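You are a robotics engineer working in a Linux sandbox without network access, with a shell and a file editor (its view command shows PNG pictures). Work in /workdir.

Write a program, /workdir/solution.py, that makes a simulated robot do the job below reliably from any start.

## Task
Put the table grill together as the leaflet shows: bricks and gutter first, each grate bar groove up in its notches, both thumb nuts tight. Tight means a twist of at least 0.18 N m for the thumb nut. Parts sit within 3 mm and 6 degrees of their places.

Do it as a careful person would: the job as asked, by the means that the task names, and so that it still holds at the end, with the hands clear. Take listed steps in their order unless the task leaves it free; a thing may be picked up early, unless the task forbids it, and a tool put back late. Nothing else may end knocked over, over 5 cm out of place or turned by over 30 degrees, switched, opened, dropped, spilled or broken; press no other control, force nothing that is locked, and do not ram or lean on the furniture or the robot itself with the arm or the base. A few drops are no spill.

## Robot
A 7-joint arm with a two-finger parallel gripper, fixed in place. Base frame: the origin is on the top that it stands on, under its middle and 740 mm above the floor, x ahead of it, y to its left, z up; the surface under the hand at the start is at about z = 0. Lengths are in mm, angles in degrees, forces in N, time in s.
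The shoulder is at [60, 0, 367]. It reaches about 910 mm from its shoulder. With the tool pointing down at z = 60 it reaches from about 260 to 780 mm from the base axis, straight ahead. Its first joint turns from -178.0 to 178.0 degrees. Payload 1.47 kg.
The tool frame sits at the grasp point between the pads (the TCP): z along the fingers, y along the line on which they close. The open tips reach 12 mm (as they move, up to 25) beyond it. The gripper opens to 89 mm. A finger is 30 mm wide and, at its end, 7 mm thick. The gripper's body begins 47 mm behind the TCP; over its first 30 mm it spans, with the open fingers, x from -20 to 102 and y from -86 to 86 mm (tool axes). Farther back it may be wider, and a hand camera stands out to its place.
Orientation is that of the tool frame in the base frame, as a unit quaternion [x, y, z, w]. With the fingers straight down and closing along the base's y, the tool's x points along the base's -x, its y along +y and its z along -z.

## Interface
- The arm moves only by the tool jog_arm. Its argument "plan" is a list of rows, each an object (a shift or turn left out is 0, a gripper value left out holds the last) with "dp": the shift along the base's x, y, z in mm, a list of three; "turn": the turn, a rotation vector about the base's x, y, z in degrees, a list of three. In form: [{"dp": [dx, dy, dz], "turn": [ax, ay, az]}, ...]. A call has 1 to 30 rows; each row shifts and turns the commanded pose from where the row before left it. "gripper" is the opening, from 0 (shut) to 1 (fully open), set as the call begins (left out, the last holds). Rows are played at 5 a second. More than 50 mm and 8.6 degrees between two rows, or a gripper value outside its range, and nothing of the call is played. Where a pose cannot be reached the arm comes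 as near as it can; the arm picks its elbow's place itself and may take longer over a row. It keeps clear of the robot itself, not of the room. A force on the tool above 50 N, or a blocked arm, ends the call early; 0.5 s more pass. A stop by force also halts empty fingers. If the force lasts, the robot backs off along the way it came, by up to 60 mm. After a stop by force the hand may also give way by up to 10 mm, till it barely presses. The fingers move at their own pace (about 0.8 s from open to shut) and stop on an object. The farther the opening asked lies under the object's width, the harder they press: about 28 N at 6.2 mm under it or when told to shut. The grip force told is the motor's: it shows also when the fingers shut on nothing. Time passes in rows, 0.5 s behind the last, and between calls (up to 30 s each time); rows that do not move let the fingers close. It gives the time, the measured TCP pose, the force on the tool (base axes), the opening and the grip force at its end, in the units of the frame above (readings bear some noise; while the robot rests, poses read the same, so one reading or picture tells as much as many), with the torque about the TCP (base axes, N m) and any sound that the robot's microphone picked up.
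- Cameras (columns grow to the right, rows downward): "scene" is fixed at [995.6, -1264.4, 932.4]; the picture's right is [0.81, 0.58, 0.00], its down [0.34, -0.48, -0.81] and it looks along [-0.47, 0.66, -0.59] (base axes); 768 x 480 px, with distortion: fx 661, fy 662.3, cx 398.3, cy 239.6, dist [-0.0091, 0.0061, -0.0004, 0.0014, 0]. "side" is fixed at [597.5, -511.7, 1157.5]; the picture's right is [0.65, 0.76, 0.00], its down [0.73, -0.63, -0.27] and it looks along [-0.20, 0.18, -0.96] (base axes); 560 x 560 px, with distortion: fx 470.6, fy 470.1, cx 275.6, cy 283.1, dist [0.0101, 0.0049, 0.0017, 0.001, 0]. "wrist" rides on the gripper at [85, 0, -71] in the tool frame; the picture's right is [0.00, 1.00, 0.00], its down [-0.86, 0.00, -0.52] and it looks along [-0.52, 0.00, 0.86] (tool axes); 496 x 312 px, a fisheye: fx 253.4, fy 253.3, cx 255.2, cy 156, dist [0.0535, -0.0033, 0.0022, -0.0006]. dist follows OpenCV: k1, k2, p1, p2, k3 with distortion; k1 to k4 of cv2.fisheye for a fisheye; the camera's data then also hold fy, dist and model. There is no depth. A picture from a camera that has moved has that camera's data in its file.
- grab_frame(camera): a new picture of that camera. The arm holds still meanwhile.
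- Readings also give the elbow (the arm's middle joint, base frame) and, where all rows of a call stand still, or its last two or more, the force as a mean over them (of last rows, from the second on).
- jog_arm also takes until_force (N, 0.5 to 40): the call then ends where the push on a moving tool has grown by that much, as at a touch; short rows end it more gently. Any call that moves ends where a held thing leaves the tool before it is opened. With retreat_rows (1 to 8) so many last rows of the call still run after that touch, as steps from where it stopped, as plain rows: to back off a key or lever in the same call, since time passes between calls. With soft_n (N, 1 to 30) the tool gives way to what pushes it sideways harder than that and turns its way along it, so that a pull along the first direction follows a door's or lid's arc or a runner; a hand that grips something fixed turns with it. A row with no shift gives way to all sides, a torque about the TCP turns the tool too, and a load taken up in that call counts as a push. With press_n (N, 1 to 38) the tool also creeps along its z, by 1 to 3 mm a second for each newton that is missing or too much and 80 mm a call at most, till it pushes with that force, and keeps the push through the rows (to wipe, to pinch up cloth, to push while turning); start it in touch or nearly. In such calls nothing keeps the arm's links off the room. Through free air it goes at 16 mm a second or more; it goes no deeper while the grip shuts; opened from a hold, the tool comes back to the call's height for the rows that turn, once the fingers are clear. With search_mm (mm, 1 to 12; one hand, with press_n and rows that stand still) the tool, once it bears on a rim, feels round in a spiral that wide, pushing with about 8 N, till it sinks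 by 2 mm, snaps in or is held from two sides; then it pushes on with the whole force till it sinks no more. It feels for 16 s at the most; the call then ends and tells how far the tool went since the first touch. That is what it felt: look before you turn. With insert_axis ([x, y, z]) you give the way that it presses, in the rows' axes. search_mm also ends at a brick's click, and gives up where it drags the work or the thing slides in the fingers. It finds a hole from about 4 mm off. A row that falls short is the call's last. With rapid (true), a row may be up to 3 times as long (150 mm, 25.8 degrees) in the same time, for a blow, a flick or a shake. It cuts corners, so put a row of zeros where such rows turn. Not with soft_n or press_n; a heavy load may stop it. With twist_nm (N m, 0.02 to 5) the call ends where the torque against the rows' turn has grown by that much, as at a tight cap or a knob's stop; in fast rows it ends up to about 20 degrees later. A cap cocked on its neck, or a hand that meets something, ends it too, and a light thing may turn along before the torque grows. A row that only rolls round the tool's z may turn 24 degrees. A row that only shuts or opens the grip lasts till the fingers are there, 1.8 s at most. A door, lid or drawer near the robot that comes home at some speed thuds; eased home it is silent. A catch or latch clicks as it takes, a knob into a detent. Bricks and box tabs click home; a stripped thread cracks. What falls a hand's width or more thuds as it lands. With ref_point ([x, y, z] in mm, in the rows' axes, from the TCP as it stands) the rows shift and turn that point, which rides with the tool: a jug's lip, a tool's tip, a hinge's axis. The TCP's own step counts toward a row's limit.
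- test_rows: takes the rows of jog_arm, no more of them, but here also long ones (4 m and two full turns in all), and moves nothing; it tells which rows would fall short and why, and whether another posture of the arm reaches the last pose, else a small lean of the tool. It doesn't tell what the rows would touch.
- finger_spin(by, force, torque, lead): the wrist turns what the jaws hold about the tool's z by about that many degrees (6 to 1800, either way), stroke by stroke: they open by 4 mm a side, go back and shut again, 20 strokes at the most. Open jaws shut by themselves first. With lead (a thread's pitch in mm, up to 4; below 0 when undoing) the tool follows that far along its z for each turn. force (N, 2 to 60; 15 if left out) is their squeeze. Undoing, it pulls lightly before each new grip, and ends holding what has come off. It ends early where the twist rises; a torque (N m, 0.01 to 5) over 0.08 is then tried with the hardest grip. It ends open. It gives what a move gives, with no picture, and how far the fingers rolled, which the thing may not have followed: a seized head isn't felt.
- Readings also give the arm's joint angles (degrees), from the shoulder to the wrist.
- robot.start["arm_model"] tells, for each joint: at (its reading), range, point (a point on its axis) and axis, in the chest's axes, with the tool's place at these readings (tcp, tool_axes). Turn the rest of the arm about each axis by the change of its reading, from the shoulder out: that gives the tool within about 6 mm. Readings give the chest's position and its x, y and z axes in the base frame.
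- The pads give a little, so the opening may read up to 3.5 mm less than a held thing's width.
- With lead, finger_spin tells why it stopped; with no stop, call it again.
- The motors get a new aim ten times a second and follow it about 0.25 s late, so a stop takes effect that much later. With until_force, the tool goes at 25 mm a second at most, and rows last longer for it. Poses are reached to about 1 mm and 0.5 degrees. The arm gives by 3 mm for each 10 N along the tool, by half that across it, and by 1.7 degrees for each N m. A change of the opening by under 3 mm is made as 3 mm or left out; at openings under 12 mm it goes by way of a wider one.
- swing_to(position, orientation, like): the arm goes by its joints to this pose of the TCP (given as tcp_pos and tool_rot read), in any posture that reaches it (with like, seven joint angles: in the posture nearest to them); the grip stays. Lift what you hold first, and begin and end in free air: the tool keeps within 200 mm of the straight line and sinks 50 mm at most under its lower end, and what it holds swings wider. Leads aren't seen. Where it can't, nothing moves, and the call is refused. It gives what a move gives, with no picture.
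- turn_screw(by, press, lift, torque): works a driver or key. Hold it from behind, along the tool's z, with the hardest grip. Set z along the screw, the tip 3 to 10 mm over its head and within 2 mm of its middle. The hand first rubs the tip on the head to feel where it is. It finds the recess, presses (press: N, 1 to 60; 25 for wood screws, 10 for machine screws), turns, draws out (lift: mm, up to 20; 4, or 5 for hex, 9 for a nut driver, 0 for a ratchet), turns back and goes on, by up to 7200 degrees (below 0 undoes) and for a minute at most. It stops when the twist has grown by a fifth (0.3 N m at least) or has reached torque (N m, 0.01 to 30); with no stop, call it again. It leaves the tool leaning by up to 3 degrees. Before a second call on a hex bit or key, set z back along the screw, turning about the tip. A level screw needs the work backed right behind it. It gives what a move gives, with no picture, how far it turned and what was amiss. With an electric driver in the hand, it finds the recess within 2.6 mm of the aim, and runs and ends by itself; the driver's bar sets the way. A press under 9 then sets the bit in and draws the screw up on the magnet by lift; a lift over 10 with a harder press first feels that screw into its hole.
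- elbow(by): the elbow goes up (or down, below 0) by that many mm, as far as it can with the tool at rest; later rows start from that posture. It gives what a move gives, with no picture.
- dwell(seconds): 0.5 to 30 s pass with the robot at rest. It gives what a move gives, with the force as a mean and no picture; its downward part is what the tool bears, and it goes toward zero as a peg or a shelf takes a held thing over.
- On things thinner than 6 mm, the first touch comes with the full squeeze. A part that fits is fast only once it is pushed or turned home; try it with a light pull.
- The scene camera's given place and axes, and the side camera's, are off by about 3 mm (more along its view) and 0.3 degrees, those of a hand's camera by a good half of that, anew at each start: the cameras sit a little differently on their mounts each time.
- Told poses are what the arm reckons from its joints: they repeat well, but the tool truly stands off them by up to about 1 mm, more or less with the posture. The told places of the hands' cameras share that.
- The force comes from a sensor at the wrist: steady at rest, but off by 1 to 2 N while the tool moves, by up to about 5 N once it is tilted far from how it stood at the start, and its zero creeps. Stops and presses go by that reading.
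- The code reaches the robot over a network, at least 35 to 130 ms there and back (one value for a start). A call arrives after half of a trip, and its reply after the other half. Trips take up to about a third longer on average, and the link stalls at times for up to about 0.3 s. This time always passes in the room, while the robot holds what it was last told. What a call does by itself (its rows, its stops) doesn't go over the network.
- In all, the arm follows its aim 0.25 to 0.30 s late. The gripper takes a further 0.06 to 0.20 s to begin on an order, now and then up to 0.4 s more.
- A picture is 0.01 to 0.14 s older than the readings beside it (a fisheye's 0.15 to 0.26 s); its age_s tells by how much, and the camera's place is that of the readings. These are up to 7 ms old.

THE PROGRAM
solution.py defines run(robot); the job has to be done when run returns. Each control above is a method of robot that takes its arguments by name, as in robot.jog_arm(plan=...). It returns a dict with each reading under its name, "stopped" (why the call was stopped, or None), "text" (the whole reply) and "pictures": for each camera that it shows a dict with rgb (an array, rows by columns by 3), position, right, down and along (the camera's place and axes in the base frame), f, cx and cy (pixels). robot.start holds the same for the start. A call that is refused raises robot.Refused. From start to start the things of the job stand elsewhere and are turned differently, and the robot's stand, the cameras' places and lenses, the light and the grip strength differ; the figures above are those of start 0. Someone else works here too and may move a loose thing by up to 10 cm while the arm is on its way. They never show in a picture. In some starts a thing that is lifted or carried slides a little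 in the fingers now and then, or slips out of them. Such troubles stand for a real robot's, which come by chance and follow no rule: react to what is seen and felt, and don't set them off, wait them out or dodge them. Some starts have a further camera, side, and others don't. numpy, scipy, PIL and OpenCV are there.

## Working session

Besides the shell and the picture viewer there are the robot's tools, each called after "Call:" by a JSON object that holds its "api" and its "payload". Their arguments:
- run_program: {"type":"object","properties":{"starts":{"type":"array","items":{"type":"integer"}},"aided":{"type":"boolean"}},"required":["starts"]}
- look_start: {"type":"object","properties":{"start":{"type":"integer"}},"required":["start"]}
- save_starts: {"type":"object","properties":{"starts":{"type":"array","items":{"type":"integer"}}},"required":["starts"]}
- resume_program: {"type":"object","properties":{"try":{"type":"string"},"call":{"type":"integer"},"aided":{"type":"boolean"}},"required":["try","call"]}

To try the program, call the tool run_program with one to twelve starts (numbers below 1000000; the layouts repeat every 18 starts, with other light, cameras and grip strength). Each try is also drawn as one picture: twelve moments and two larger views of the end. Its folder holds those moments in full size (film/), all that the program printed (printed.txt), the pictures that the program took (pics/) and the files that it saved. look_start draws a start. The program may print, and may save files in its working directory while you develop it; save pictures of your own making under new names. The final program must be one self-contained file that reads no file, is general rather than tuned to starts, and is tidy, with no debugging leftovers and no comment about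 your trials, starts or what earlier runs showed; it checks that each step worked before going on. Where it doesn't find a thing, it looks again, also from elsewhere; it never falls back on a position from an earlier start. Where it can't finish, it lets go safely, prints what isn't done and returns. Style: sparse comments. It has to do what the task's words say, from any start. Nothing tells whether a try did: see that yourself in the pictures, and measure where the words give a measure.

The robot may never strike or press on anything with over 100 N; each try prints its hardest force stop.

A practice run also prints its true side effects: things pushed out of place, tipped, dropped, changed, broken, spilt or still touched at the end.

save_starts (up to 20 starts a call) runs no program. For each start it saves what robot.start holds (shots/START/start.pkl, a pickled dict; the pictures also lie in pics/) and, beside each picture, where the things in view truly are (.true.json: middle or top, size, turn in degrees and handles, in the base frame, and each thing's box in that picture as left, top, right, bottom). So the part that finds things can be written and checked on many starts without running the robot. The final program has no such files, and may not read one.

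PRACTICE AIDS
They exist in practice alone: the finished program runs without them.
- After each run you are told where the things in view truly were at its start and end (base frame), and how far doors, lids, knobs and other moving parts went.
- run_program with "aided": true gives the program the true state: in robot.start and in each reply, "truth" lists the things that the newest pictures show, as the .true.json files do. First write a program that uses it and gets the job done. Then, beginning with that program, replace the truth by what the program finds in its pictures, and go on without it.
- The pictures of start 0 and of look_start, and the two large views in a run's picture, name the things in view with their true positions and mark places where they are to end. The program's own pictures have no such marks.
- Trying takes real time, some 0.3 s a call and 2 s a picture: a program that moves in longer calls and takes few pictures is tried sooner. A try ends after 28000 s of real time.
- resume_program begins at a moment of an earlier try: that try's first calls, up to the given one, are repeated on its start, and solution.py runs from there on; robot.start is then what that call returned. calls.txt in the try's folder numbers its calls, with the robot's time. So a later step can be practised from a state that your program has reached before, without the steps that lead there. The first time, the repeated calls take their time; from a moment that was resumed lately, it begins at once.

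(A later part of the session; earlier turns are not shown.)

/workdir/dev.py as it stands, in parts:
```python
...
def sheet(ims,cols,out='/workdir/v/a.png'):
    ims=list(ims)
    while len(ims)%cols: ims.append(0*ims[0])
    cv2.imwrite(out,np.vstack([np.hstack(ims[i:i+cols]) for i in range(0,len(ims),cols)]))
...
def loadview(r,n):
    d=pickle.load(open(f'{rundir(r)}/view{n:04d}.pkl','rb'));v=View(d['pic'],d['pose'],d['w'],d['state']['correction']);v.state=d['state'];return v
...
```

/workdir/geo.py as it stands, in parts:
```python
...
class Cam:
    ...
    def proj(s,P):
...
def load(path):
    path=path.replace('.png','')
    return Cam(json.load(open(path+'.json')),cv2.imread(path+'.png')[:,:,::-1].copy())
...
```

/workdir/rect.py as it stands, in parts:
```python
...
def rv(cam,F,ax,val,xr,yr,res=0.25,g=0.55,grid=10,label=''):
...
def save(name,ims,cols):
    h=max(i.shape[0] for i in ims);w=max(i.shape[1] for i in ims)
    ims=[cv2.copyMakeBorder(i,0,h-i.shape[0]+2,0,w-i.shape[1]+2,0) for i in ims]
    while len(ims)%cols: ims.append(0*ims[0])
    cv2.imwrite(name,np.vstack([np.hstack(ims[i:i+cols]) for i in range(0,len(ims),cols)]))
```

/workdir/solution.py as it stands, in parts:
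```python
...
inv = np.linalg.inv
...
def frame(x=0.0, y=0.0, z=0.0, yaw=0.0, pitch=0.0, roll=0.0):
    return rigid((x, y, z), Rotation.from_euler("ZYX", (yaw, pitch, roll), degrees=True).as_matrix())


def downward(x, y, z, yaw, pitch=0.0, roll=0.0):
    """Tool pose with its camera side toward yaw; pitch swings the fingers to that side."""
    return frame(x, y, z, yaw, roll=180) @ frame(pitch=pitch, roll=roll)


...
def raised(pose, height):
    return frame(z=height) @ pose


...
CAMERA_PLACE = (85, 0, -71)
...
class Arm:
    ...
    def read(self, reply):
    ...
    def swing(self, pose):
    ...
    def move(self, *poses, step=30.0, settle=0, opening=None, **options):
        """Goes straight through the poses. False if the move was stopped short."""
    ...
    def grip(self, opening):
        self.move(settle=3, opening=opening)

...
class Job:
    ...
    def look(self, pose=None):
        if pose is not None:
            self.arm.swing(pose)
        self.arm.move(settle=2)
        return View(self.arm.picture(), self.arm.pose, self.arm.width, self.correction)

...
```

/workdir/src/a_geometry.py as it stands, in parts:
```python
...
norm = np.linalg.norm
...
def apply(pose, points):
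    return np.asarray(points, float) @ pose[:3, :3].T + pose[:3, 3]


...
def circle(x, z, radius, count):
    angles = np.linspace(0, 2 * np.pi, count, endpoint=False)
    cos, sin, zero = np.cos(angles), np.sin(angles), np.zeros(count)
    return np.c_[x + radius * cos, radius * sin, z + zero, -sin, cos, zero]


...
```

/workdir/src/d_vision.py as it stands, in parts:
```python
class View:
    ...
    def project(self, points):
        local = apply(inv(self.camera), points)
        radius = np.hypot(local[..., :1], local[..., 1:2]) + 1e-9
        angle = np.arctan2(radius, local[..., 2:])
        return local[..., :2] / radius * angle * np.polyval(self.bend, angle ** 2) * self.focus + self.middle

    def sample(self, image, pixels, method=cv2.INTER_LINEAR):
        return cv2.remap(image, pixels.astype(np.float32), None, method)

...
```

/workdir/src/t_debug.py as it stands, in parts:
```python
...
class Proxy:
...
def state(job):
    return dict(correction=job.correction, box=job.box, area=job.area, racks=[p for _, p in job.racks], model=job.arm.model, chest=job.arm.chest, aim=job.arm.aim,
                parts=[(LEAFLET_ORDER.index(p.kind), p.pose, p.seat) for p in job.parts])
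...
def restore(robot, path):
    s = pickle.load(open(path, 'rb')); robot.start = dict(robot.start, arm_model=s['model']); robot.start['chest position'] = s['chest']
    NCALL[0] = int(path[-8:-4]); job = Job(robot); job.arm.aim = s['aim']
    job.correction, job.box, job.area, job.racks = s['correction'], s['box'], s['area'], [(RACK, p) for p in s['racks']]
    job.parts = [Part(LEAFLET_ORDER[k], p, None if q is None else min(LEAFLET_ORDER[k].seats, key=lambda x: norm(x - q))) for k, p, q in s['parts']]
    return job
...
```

View /workdir/v/a.png

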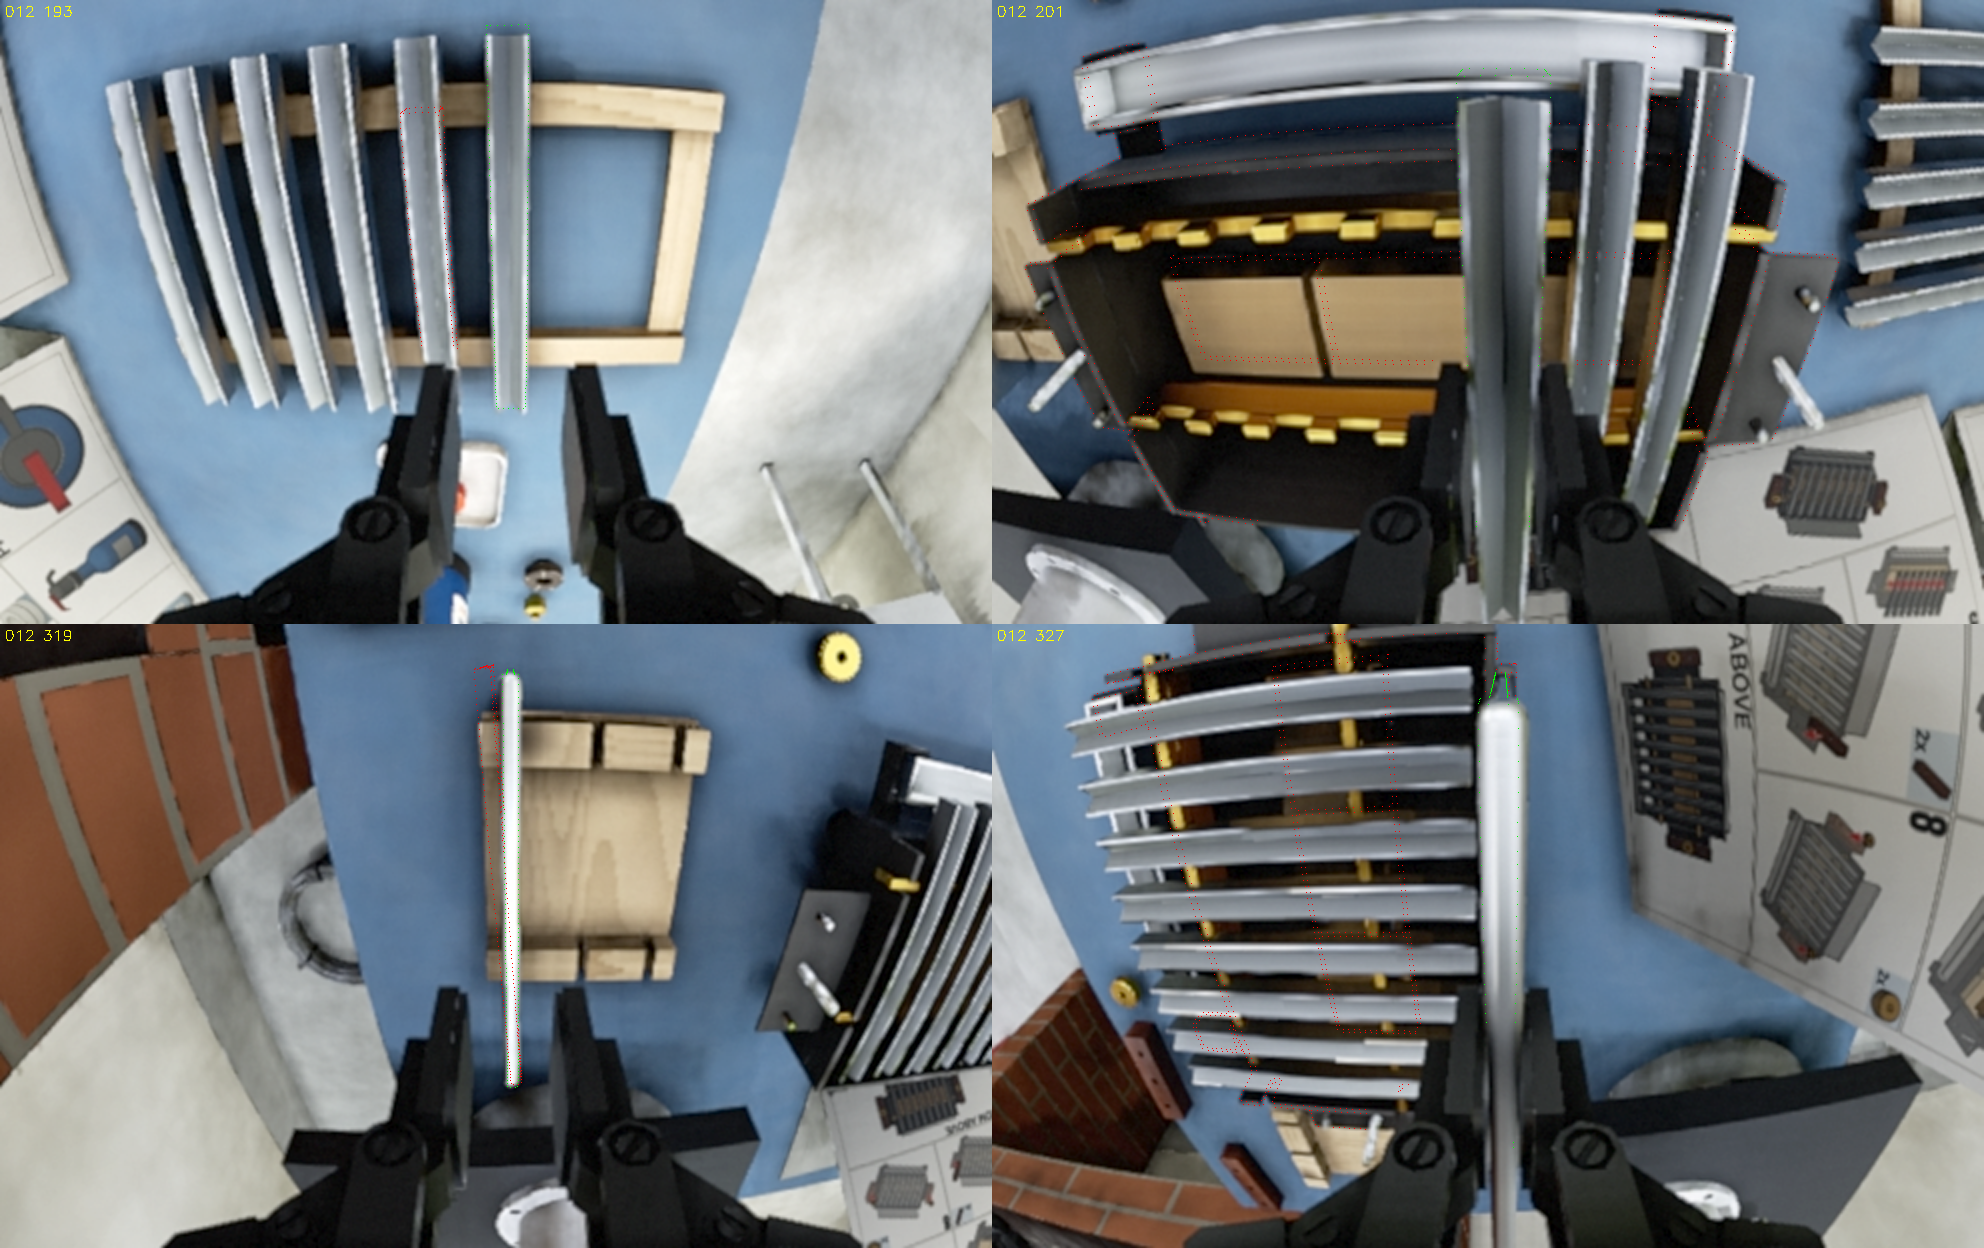

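```bash
cd /workdir && sed -n '1,2p;17,19p' runs/012_start0/calls.txt; grep -n "481.2" runs/012_start0/calls.txt; cat > mkx.sh <<'E'
#!/bin/bash
# mkx.sh experiment.py state
cd /workdir; cat src/[a-g]_*.py src/t_debug.py $1 > solution.py; echo "RESUME='$2'" >> solution.py; python -c "import ast;ast.parse(open('solution.py').read())"
E
chmod +x mkx.sh; cat > src/x1.py <<'E'

def eye(job,u,v,z,yaw,pitch): return job.box@downward(u,v,z,yaw,pitch)@inv(frame(*CAMERA_PLACE))
def run(robot):
    job=restore(Proxy(robot),RESUME);a=job.arm;a.aim=a.pose;NCALL[0]=500
    a.move(raised(a.pose,-8),step=1,until_force=12)
    a.grip(20);a.move(raised(a.pose,70));job.look()
    a.move(raised(a.pose,40))
    for p in [(-150,87,215,180,-10),(-190,80,200,180,-25),(-112,87,205,180,10),(40,-80,200,-90,-15),(150,-20,200,0,-10)]:
        t=eye(job,*p)
        try: a.swing(raised(t,70));job.look(t if t[2,3]>190 else raised(t,190-t[2,3]));a.swing(raised(t,70))
        except Trouble as e: print(p,e)
E
./mkx.sh src/x1.py /workdir/runs/012_start0/state0315.pkl
```

```text
1 4.6 s swing_to
2 5.6 s jog_arm
17 32.9 s jog_arm
18 32.9 s grab_frame
19 34.9 s swing_to
329:329 481.2 s jog_arm
```

Call:
{"api": "resume_program", "payload": {"try": "012_start0", "call": 329}}

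```text
start 0: the program ran to its end; ended at 511 s after 31 calls; force stops 0; side effects: none; picture: runs/013_start0/film.png
truly, at the start (base frame, mm): grill firebox middle [273.0, -298.0, 58.0], turned 85.0 degrees; firebrick middle [457.0, -461.0, 11.0], turned -177.0 degrees; firebrick middle [488.0, -374.0, 11.0], turned 174.0 degrees; firebrick middle [483.0, -288.0, 11.0], turned -179.0 degrees; fat gutter middle [235.0, 107.0, 11.0], turned -177.0 degrees; notched rail middle [314.0, -58.0, 20.0], turned 176.0 degrees; notched rail middle [317.0, -13.0, 20.0], turned 176.0 degrees; wind shield middle [320.0, 32.0, 50.0], turned 176.0 degrees; grate bar middle [483.0, -606.0, 18.0], turned -175.0 degrees; grate bar middle [447.0, -610.0, 18.0], turned -175.0 degrees; grate bar middle [412.0, -613.0, 18.0], turned -175.0 degrees; grate bar middle [376.0, -616.0, 18.0], turned -175.0 degrees; grate bar middle [340.0, -620.0, 18.0], turned -175.0 degrees; grate bar middle [304.0, -623.0, 18.0], turned -175.0 degrees; grate bar middle [268.0, -626.0, 18.0], turned -175.0 degrees; grate bar middle [232.0, -630.0, 18.0], turned -175.0 degrees
truly, at the end (base frame, mm): grill firebox middle [273.0, -298.0, 58.0], turned 85.0 degrees; firebrick middle [253.0, -297.0, 40.0], turned -95.0 degrees; firebrick middle [245.0, -375.0, 40.0], turned 84.0 degrees; firebrick middle [260.0, -218.0, 40.0], turned -96.0 degrees; fat gutter middle [369.0, -308.0, 57.0], turned 85.0 degrees; notched rail middle [317.0, -302.0, 79.0], turned 85.0 degrees; notched rail middle [228.0, -294.0, 79.0], turned 85.0 degrees; wind shield middle [167.0, -289.0, 109.0], turned 85.0 degrees; grate bar middle [262.0, -403.0, 90.0], turned 85.0 degrees; grate bar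 middle [266.0, -373.0, 90.0], turned 85.0 degrees; grate bar middle [267.0, -343.0, 90.0], turned 85.0 degrees; grate bar middle [271.0, -314.0, 90.0], turned -95.0 degrees; grate bar middle [275.0, -284.0, 90.0], turned -96.0 degrees; grate bar middle [276.0, -254.0, 90.0], turned -95.0 degrees; grate bar middle [280.0, -224.0, 90.0], turned -95.0 degrees; grate bar middle [281.0, -194.0, 90.0], turned -96.0 degrees
```

```bash
cd /workdir && head -5 runs/013_start0/log.txt | cut -c1-200; touch runs/013_start0/fits.pkl; python dev.py 013 n $(ls runs/013_start0 | grep '^view' | cut -c5-8 | sed 's/^0//')
```

```text
    #501 t=483.2 jog_arm 8 {'until_force': 12} p=[162.4, -318.9, 159.2] w=8.0/27.6 F=[-0.1, -0.1, -2.0] M=[-0.05, -0.02, -0.03] stopped in row 7: the force on the tool chang
    #502 t=484.8 jog_arm 3 {'gripper': 0.22522522522522523} p=[161.9, -318.4, 159.2] w=19.9/0.1 F=[-0.3, -0.2, 0.3] M=[0.04, -0.04, -0.01] 
    #503 t=486.0 jog_arm 3 {} p=[161.6, -317.4, 229.3] w=19.9/0.1 F=[-0.4, -0.2, -0.1] M=[0.03, -0.04, -0.01] 
    #504 t=487.0 jog_arm 2 {} p=[161.6, -317.5, 228.9] w=19.9/0.1 F=[-0.5, -0.1, -0.2] M=[0.01, -0.06, -0.01] 
  LOOK 505 aim error [-0.3   0.9  -0.3   0.48 -0.19 -0.  ]
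```

View /workdir/v/a.png

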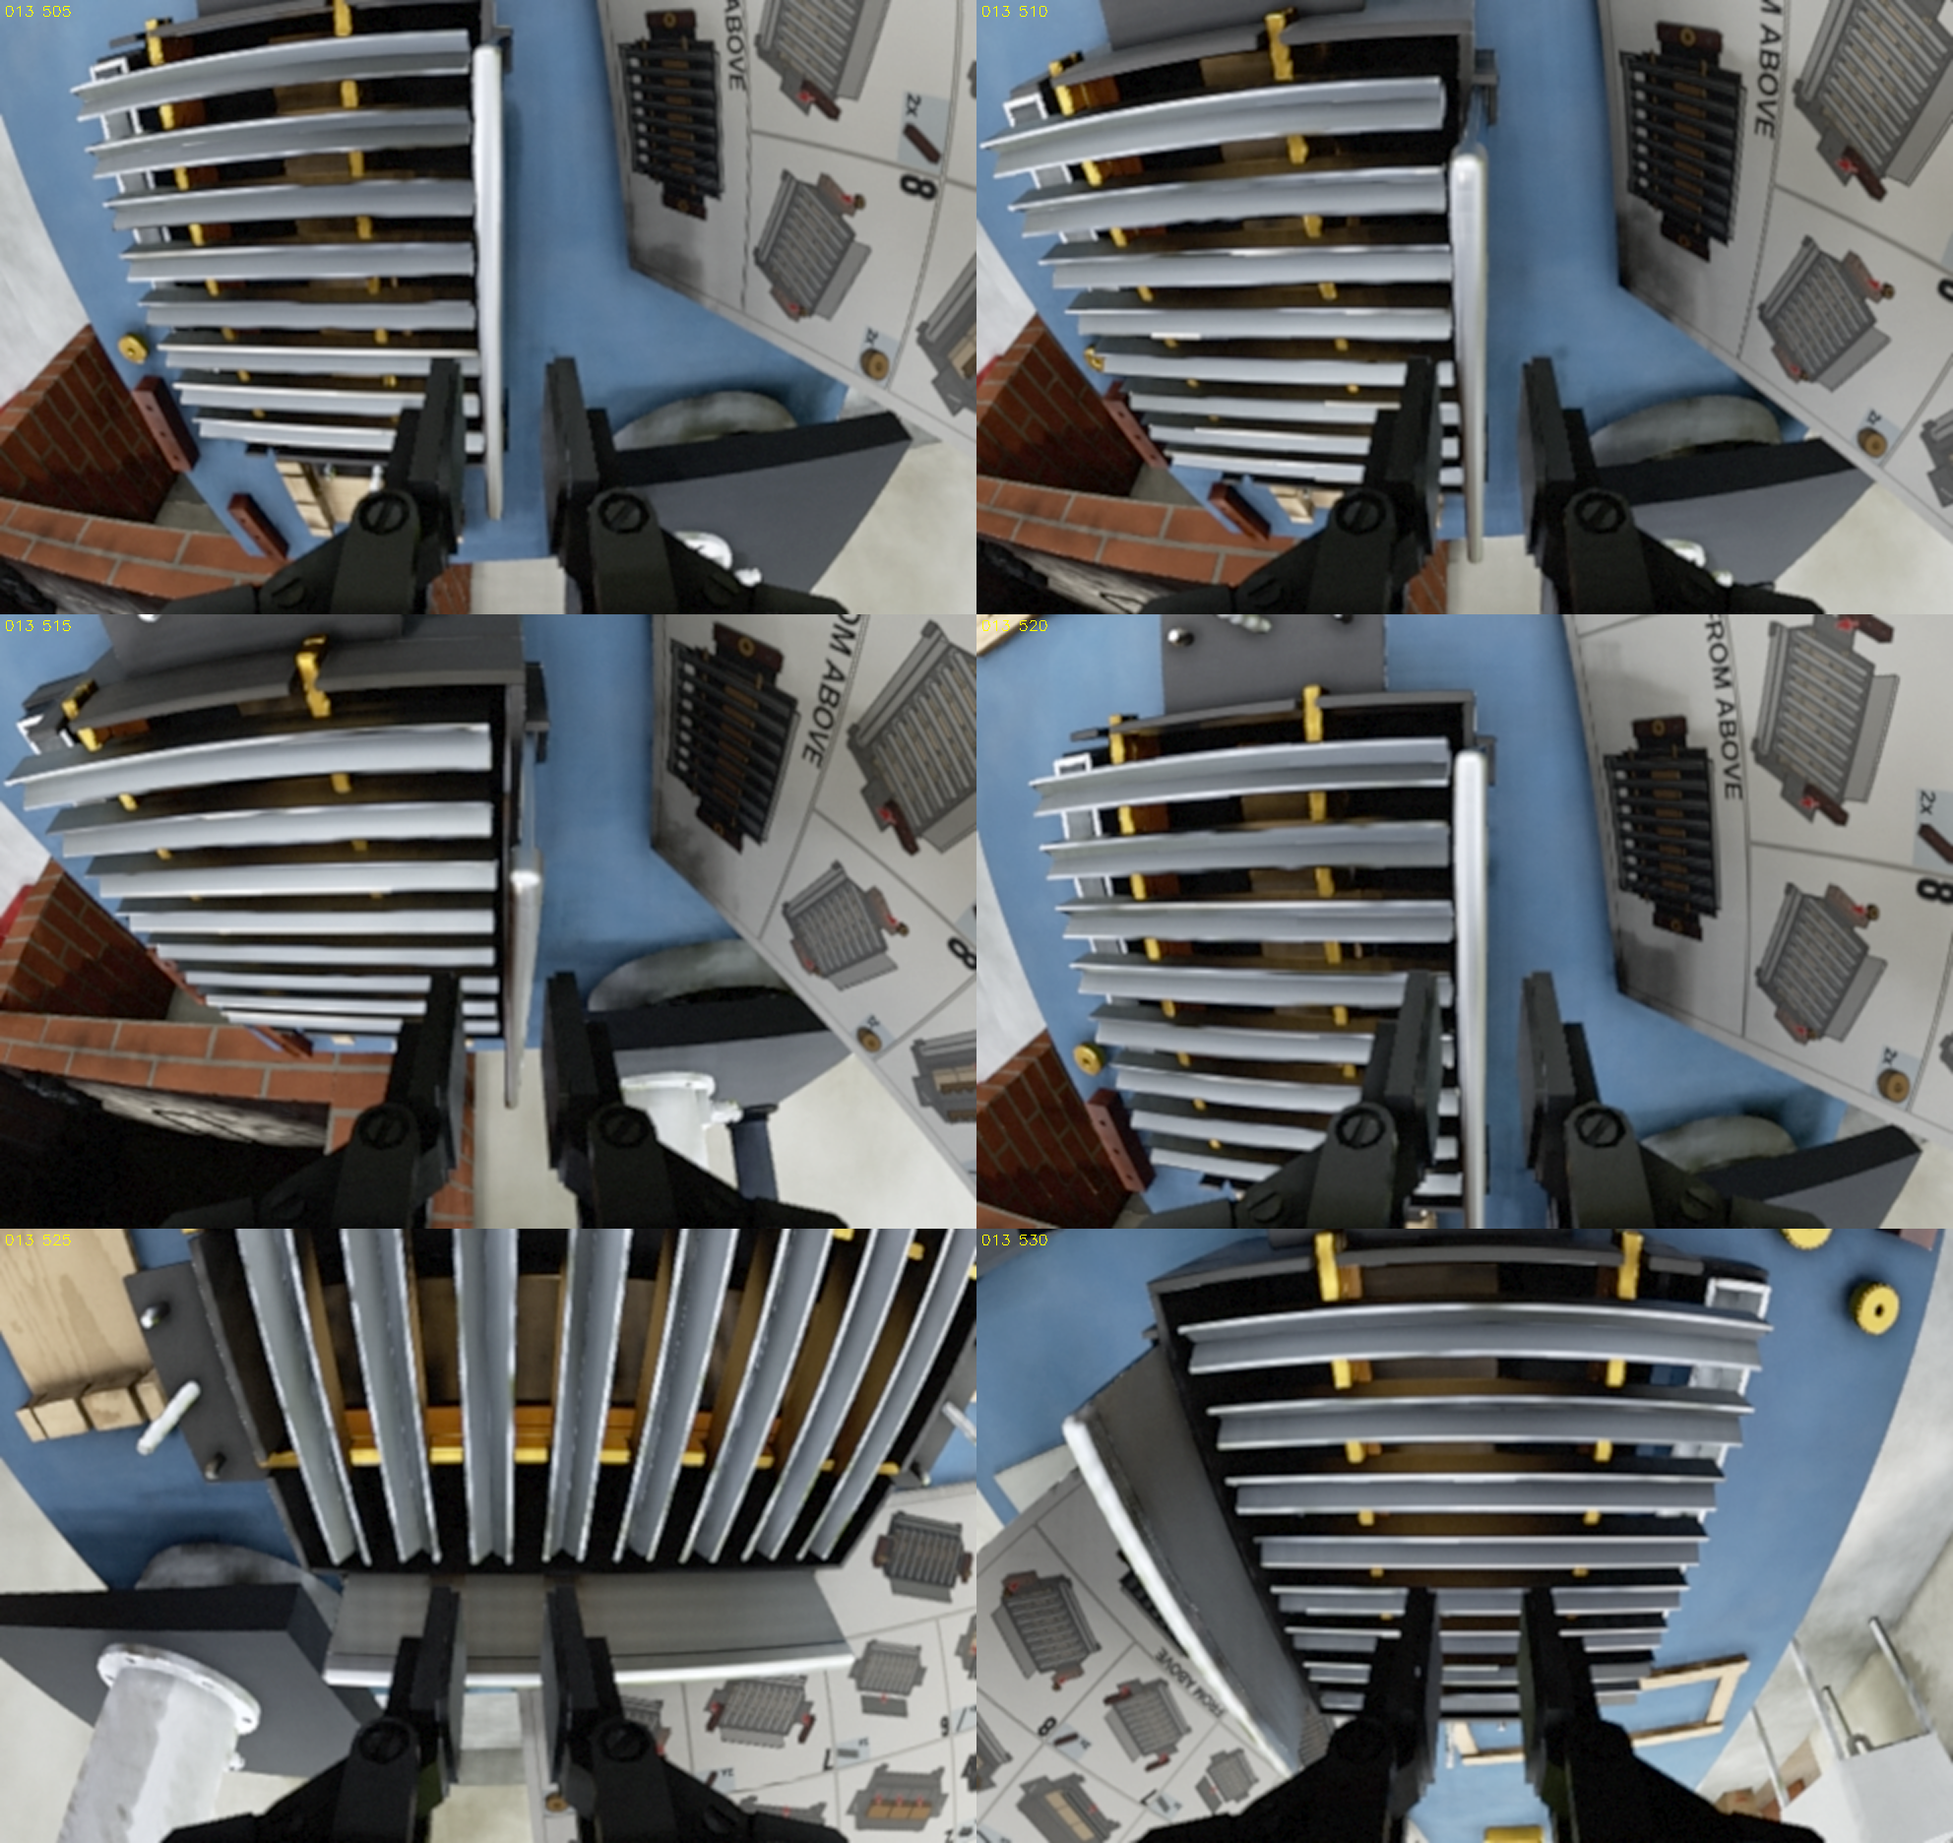

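```bash
cd /workdir && cat > src/x1.py <<'E'

def eye(job,u,v,z,yaw,pitch): return job.box@downward(u,v,z,yaw,pitch)@inv(frame(*CAMERA_PLACE))
def run(robot):
    job=restore(Proxy(robot),RESUME);a=job.arm;a.aim=a.pose;NCALL[0]=500
    a.move(raised(a.pose,40),opening=88)
    for p in [(40,-20,170,0,-30),(70,-20,160,0,-40),(-105,-260,150,-90,-40),(10,-140,160,-45,-35)]:
        t=eye(job,*p); t=raised(t,max(0,135-t[2,3]))
        try: a.swing(raised(t,70));job.look(t);a.swing(raised(t,70))
        except Trouble as e: print(p,e)
E
./mkx.sh src/x1.py /workdir/runs/012_start0/state0171.pkl; grep -m3 'w=1[0-9].*/2[0-9]' runs/012_start0/log.txt | cut -c1-150
```

```text
    #160 t=238.0 jog_arm 3 {'gripper': 0.0} p=[482.1, -598.9, 47.0] w=16.0/28.1 F=[-0.5, 0.0, 0.1] M=[0.03, -0.06, 0.02] 
    #161 t=239.2 jog_arm 3 {} p=[481.7, -599.0, 70.5] w=16.0/27.9 F=[-0.5, 0.2, -1.6] M=[-0.05, -0.07, 0.03] 
    #162 t=240.8 jog_arm 5 {} p=[481.9, -599.2, 164.3] w=16.0/28.4 F=[-0.4, -0.2, -1.4] M=[0.03, -0.05, 0.03] 
```

Call:
{"api": "resume_program", "payload": {"try": "012_start0", "call": 171}}

```text
start 0: the program ran to its end; ended at 278 s after 21 calls; force stops 0; side effects: none; picture: runs/014_start0/film.png
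truly, at the start (base frame, mm): grill firebox middle [273.0, -298.0, 58.0], turned 85.0 degrees; firebrick middle [457.0, -461.0, 11.0], turned -177.0 degrees; firebrick middle [488.0, -374.0, 11.0], turned 174.0 degrees; firebrick middle [483.0, -288.0, 11.0], turned -179.0 degrees; fat gutter middle [235.0, 107.0, 11.0], turned -177.0 degrees; notched rail middle [314.0, -58.0, 20.0], turned 176.0 degrees; notched rail middle [317.0, -13.0, 20.0], turned 176.0 degrees; wind shield middle [320.0, 32.0, 50.0], turned 176.0 degrees; grate bar middle [483.0, -606.0, 18.0], turned -175.0 degrees; grate bar middle [447.0, -610.0, 18.0], turned -175.0 degrees; grate bar middle [412.0, -613.0, 18.0], turned -175.0 degrees; grate bar middle [376.0, -616.0, 18.0], turned -175.0 degrees; grate bar middle [340.0, -620.0, 18.0], turned -175.0 degrees; grate bar middle [304.0, -623.0, 18.0], turned -175.0 degrees; grate bar middle [268.0, -626.0, 18.0], turned -175.0 degrees; grate bar middle [232.0, -630.0, 18.0], turned -175.0 degrees
truly, at the end (base frame, mm): grill firebox middle [273.0, -298.0, 58.0], turned 85.0 degrees; firebrick middle [253.0, -297.0, 40.0], turned -95.0 degrees; firebrick middle [245.0, -375.0, 40.0], turned 84.0 degrees; firebrick middle [260.0, -218.0, 40.0], turned -96.0 degrees; fat gutter middle [369.0, -308.0, 57.0], turned 85.0 degrees; notched rail middle [317.0, -303.0, 79.0], turned 85.0 degrees; notched rail middle [228.0, -294.0, 79.0], turned 85.0 degrees; wind shield middle [320.0, 32.0, 50.0], turned 176.0 degrees; grate bar middle [263.0, -403.0, 90.0], turned 85.0 degrees; grate bar middle [447.0, -610.0, 18.0], turned -175.0 degrees; grate bar middle [412.0, -613.0, 18.0], turned -175.0 degrees; grate bar middle [376.0, -616.0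, 18.0], turned -175.0 degrees; grate bar middle [340.0, -620.0, 18.0], turned -175.0 degrees; grate bar middle [304.0, -623.0, 18.0], turned -175.0 degrees; grate bar middle [268.0, -626.0, 18.0], turned -175.0 degrees; grate bar middle [232.0, -630.0, 18.0], turned -175.0 degrees
```

```bash
cd /workdir && touch runs/014_start0/fits.pkl; python dev.py 014 n $(ls runs/014_start0 | grep '^view' | cut -c5-8 | sed 's/^0//')
```

```text
(no output)
```

View /workdir/v/a.png

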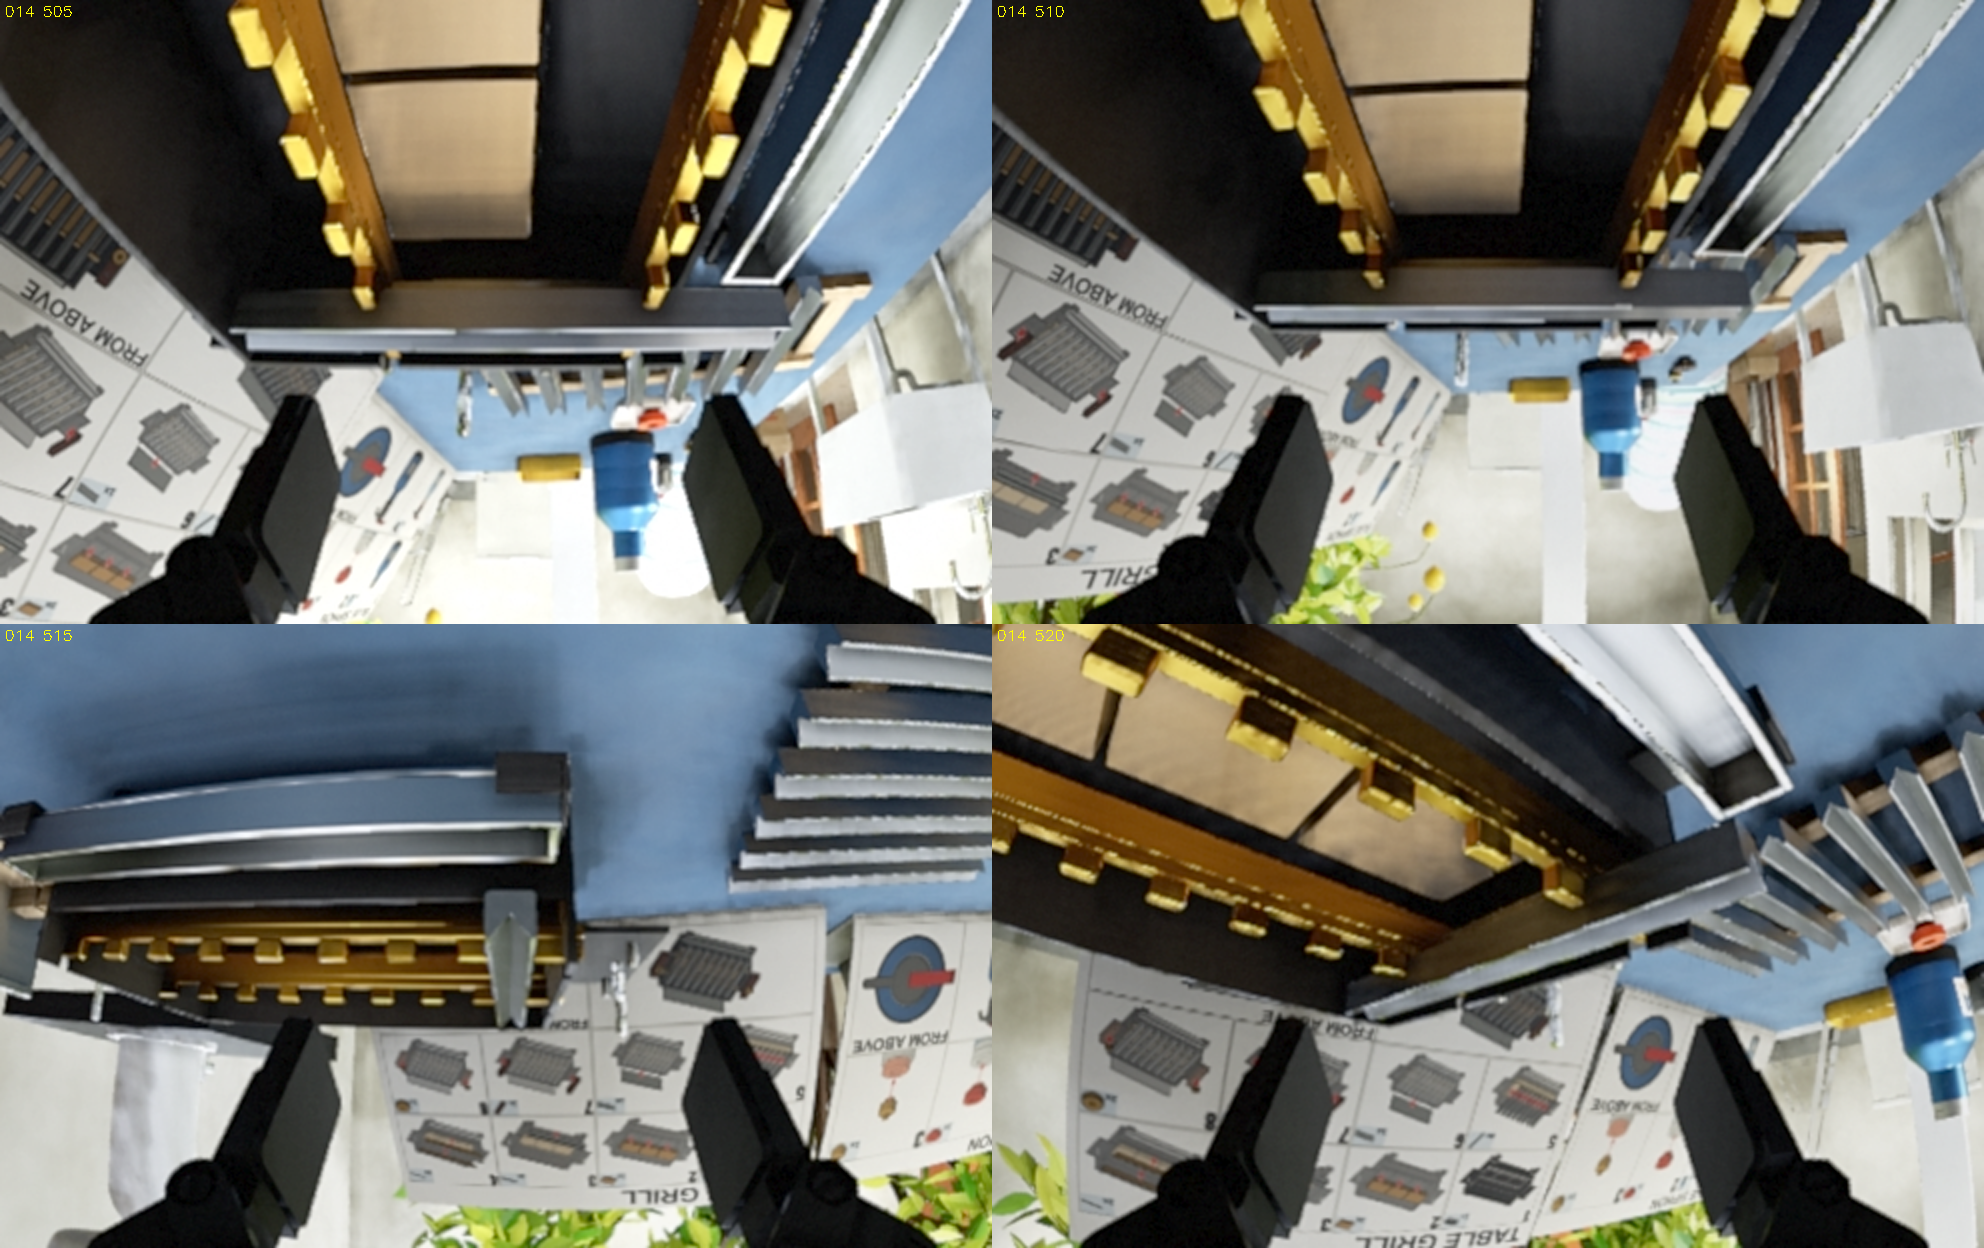

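```bash
cd /workdir && cat >> dev.py <<'E'
def rectify(v,F,ax,val,xr,yr,res=0.2,g=0.6,grid=5):
    i,j={'z':(0,1),'u':(1,2),'v':(0,2)}[ax];k=3-i-j
    X,Y=np.meshgrid(np.arange(*xr,res),np.arange(yr[1],yr[0],-res));P=np.zeros(X.shape+(3,));P[...,i]=X;P[...,j]=Y;P[...,k]=val
    im=v.sample(v.image,v.project(apply(F,P)),cv2.INTER_CUBIC);im=np.ascontiguousarray((255*(np.clip(im,0,255)/255)**g).astype('u1')[:,:,::-1])
    for x in range(-300,300,grid):
        for y in range(-300,300,grid):
            p=(int(round((x-xr[0])/res)),int(round((yr[1]-y)/res)));cv2.circle(im,p,0,(0,0,255),-1)
            if y==0 and x%(2*grid)==0: cv2.putText(im,str(x),(p[0]-10,im.shape[0]-3),0,0.4,(0,255,255),1)
            if x==0: cv2.putText(im,str(y),(0,p[1]+4),0,0.4,(0,255,255),1)
    return im
E
sed -i '/^if __name__/d' dev.py; echo "if __name__=='__main__': show(sys.argv[1],[int(x) for x in sys.argv[3:]],2 if sys.argv[2]!='s' else 3,2 if sys.argv[2]!='s' else 1,sys.argv[2]=='m')" >> dev.py
cat > t.py <<'E'
from dev import *
ims=[]
for n in (505,510):
    v=loadview('014',n);ims.append(rectify(v,v.state['box'],'u',-97,(-125,85),(68,108),0.15))
sheet(ims,1,'v/b.png')
from rect import *
x,cs=pickle.load(open('boxfit.pkl','rb'))
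F=frame(253.2,-296.6,84.46)
ims=[]
for k,c in cs.items():
    for sx in (1,-1):
        P=F[0]+F[1]@[97*sx,88,75];uv=c.proj(P);d=np.linalg.norm(P-c.pos);L=(c.pos-F[0])@F[1]
        if 20<uv[0]<476 and 20<uv[1]<300 and d<260 and L[1]>86: ims.append(rv(c,F,'v',93,(80,125) if sx>0 else (-125,-80),(50,105),0.15,0.45,5,k));print(k,L)
save('v/a.png',ims,4)
cv2.imwrite('v/a.png',np.vstack([cv2.copyMakeBorder(i,0,0,0,1400-i.shape[1],0) for i in (cv2.imread('v/b.png')[:,:1400],cv2.imread('v/a.png'))]))
E
python t.py
```

```text
b0 [-91.161 163.046 208.961]
b1 [-91.195 207.714 193.704]
b1 [-91.195 207.714 193.704]
b2 [-116.941  161.995  210.195]
e2 [-167.776   87.352  235.613]
e6 [  9.15   88.705 246.678]
f6 [-104.972   86.408  232.504]
g0 [-12.418  89.163 211.885]
```

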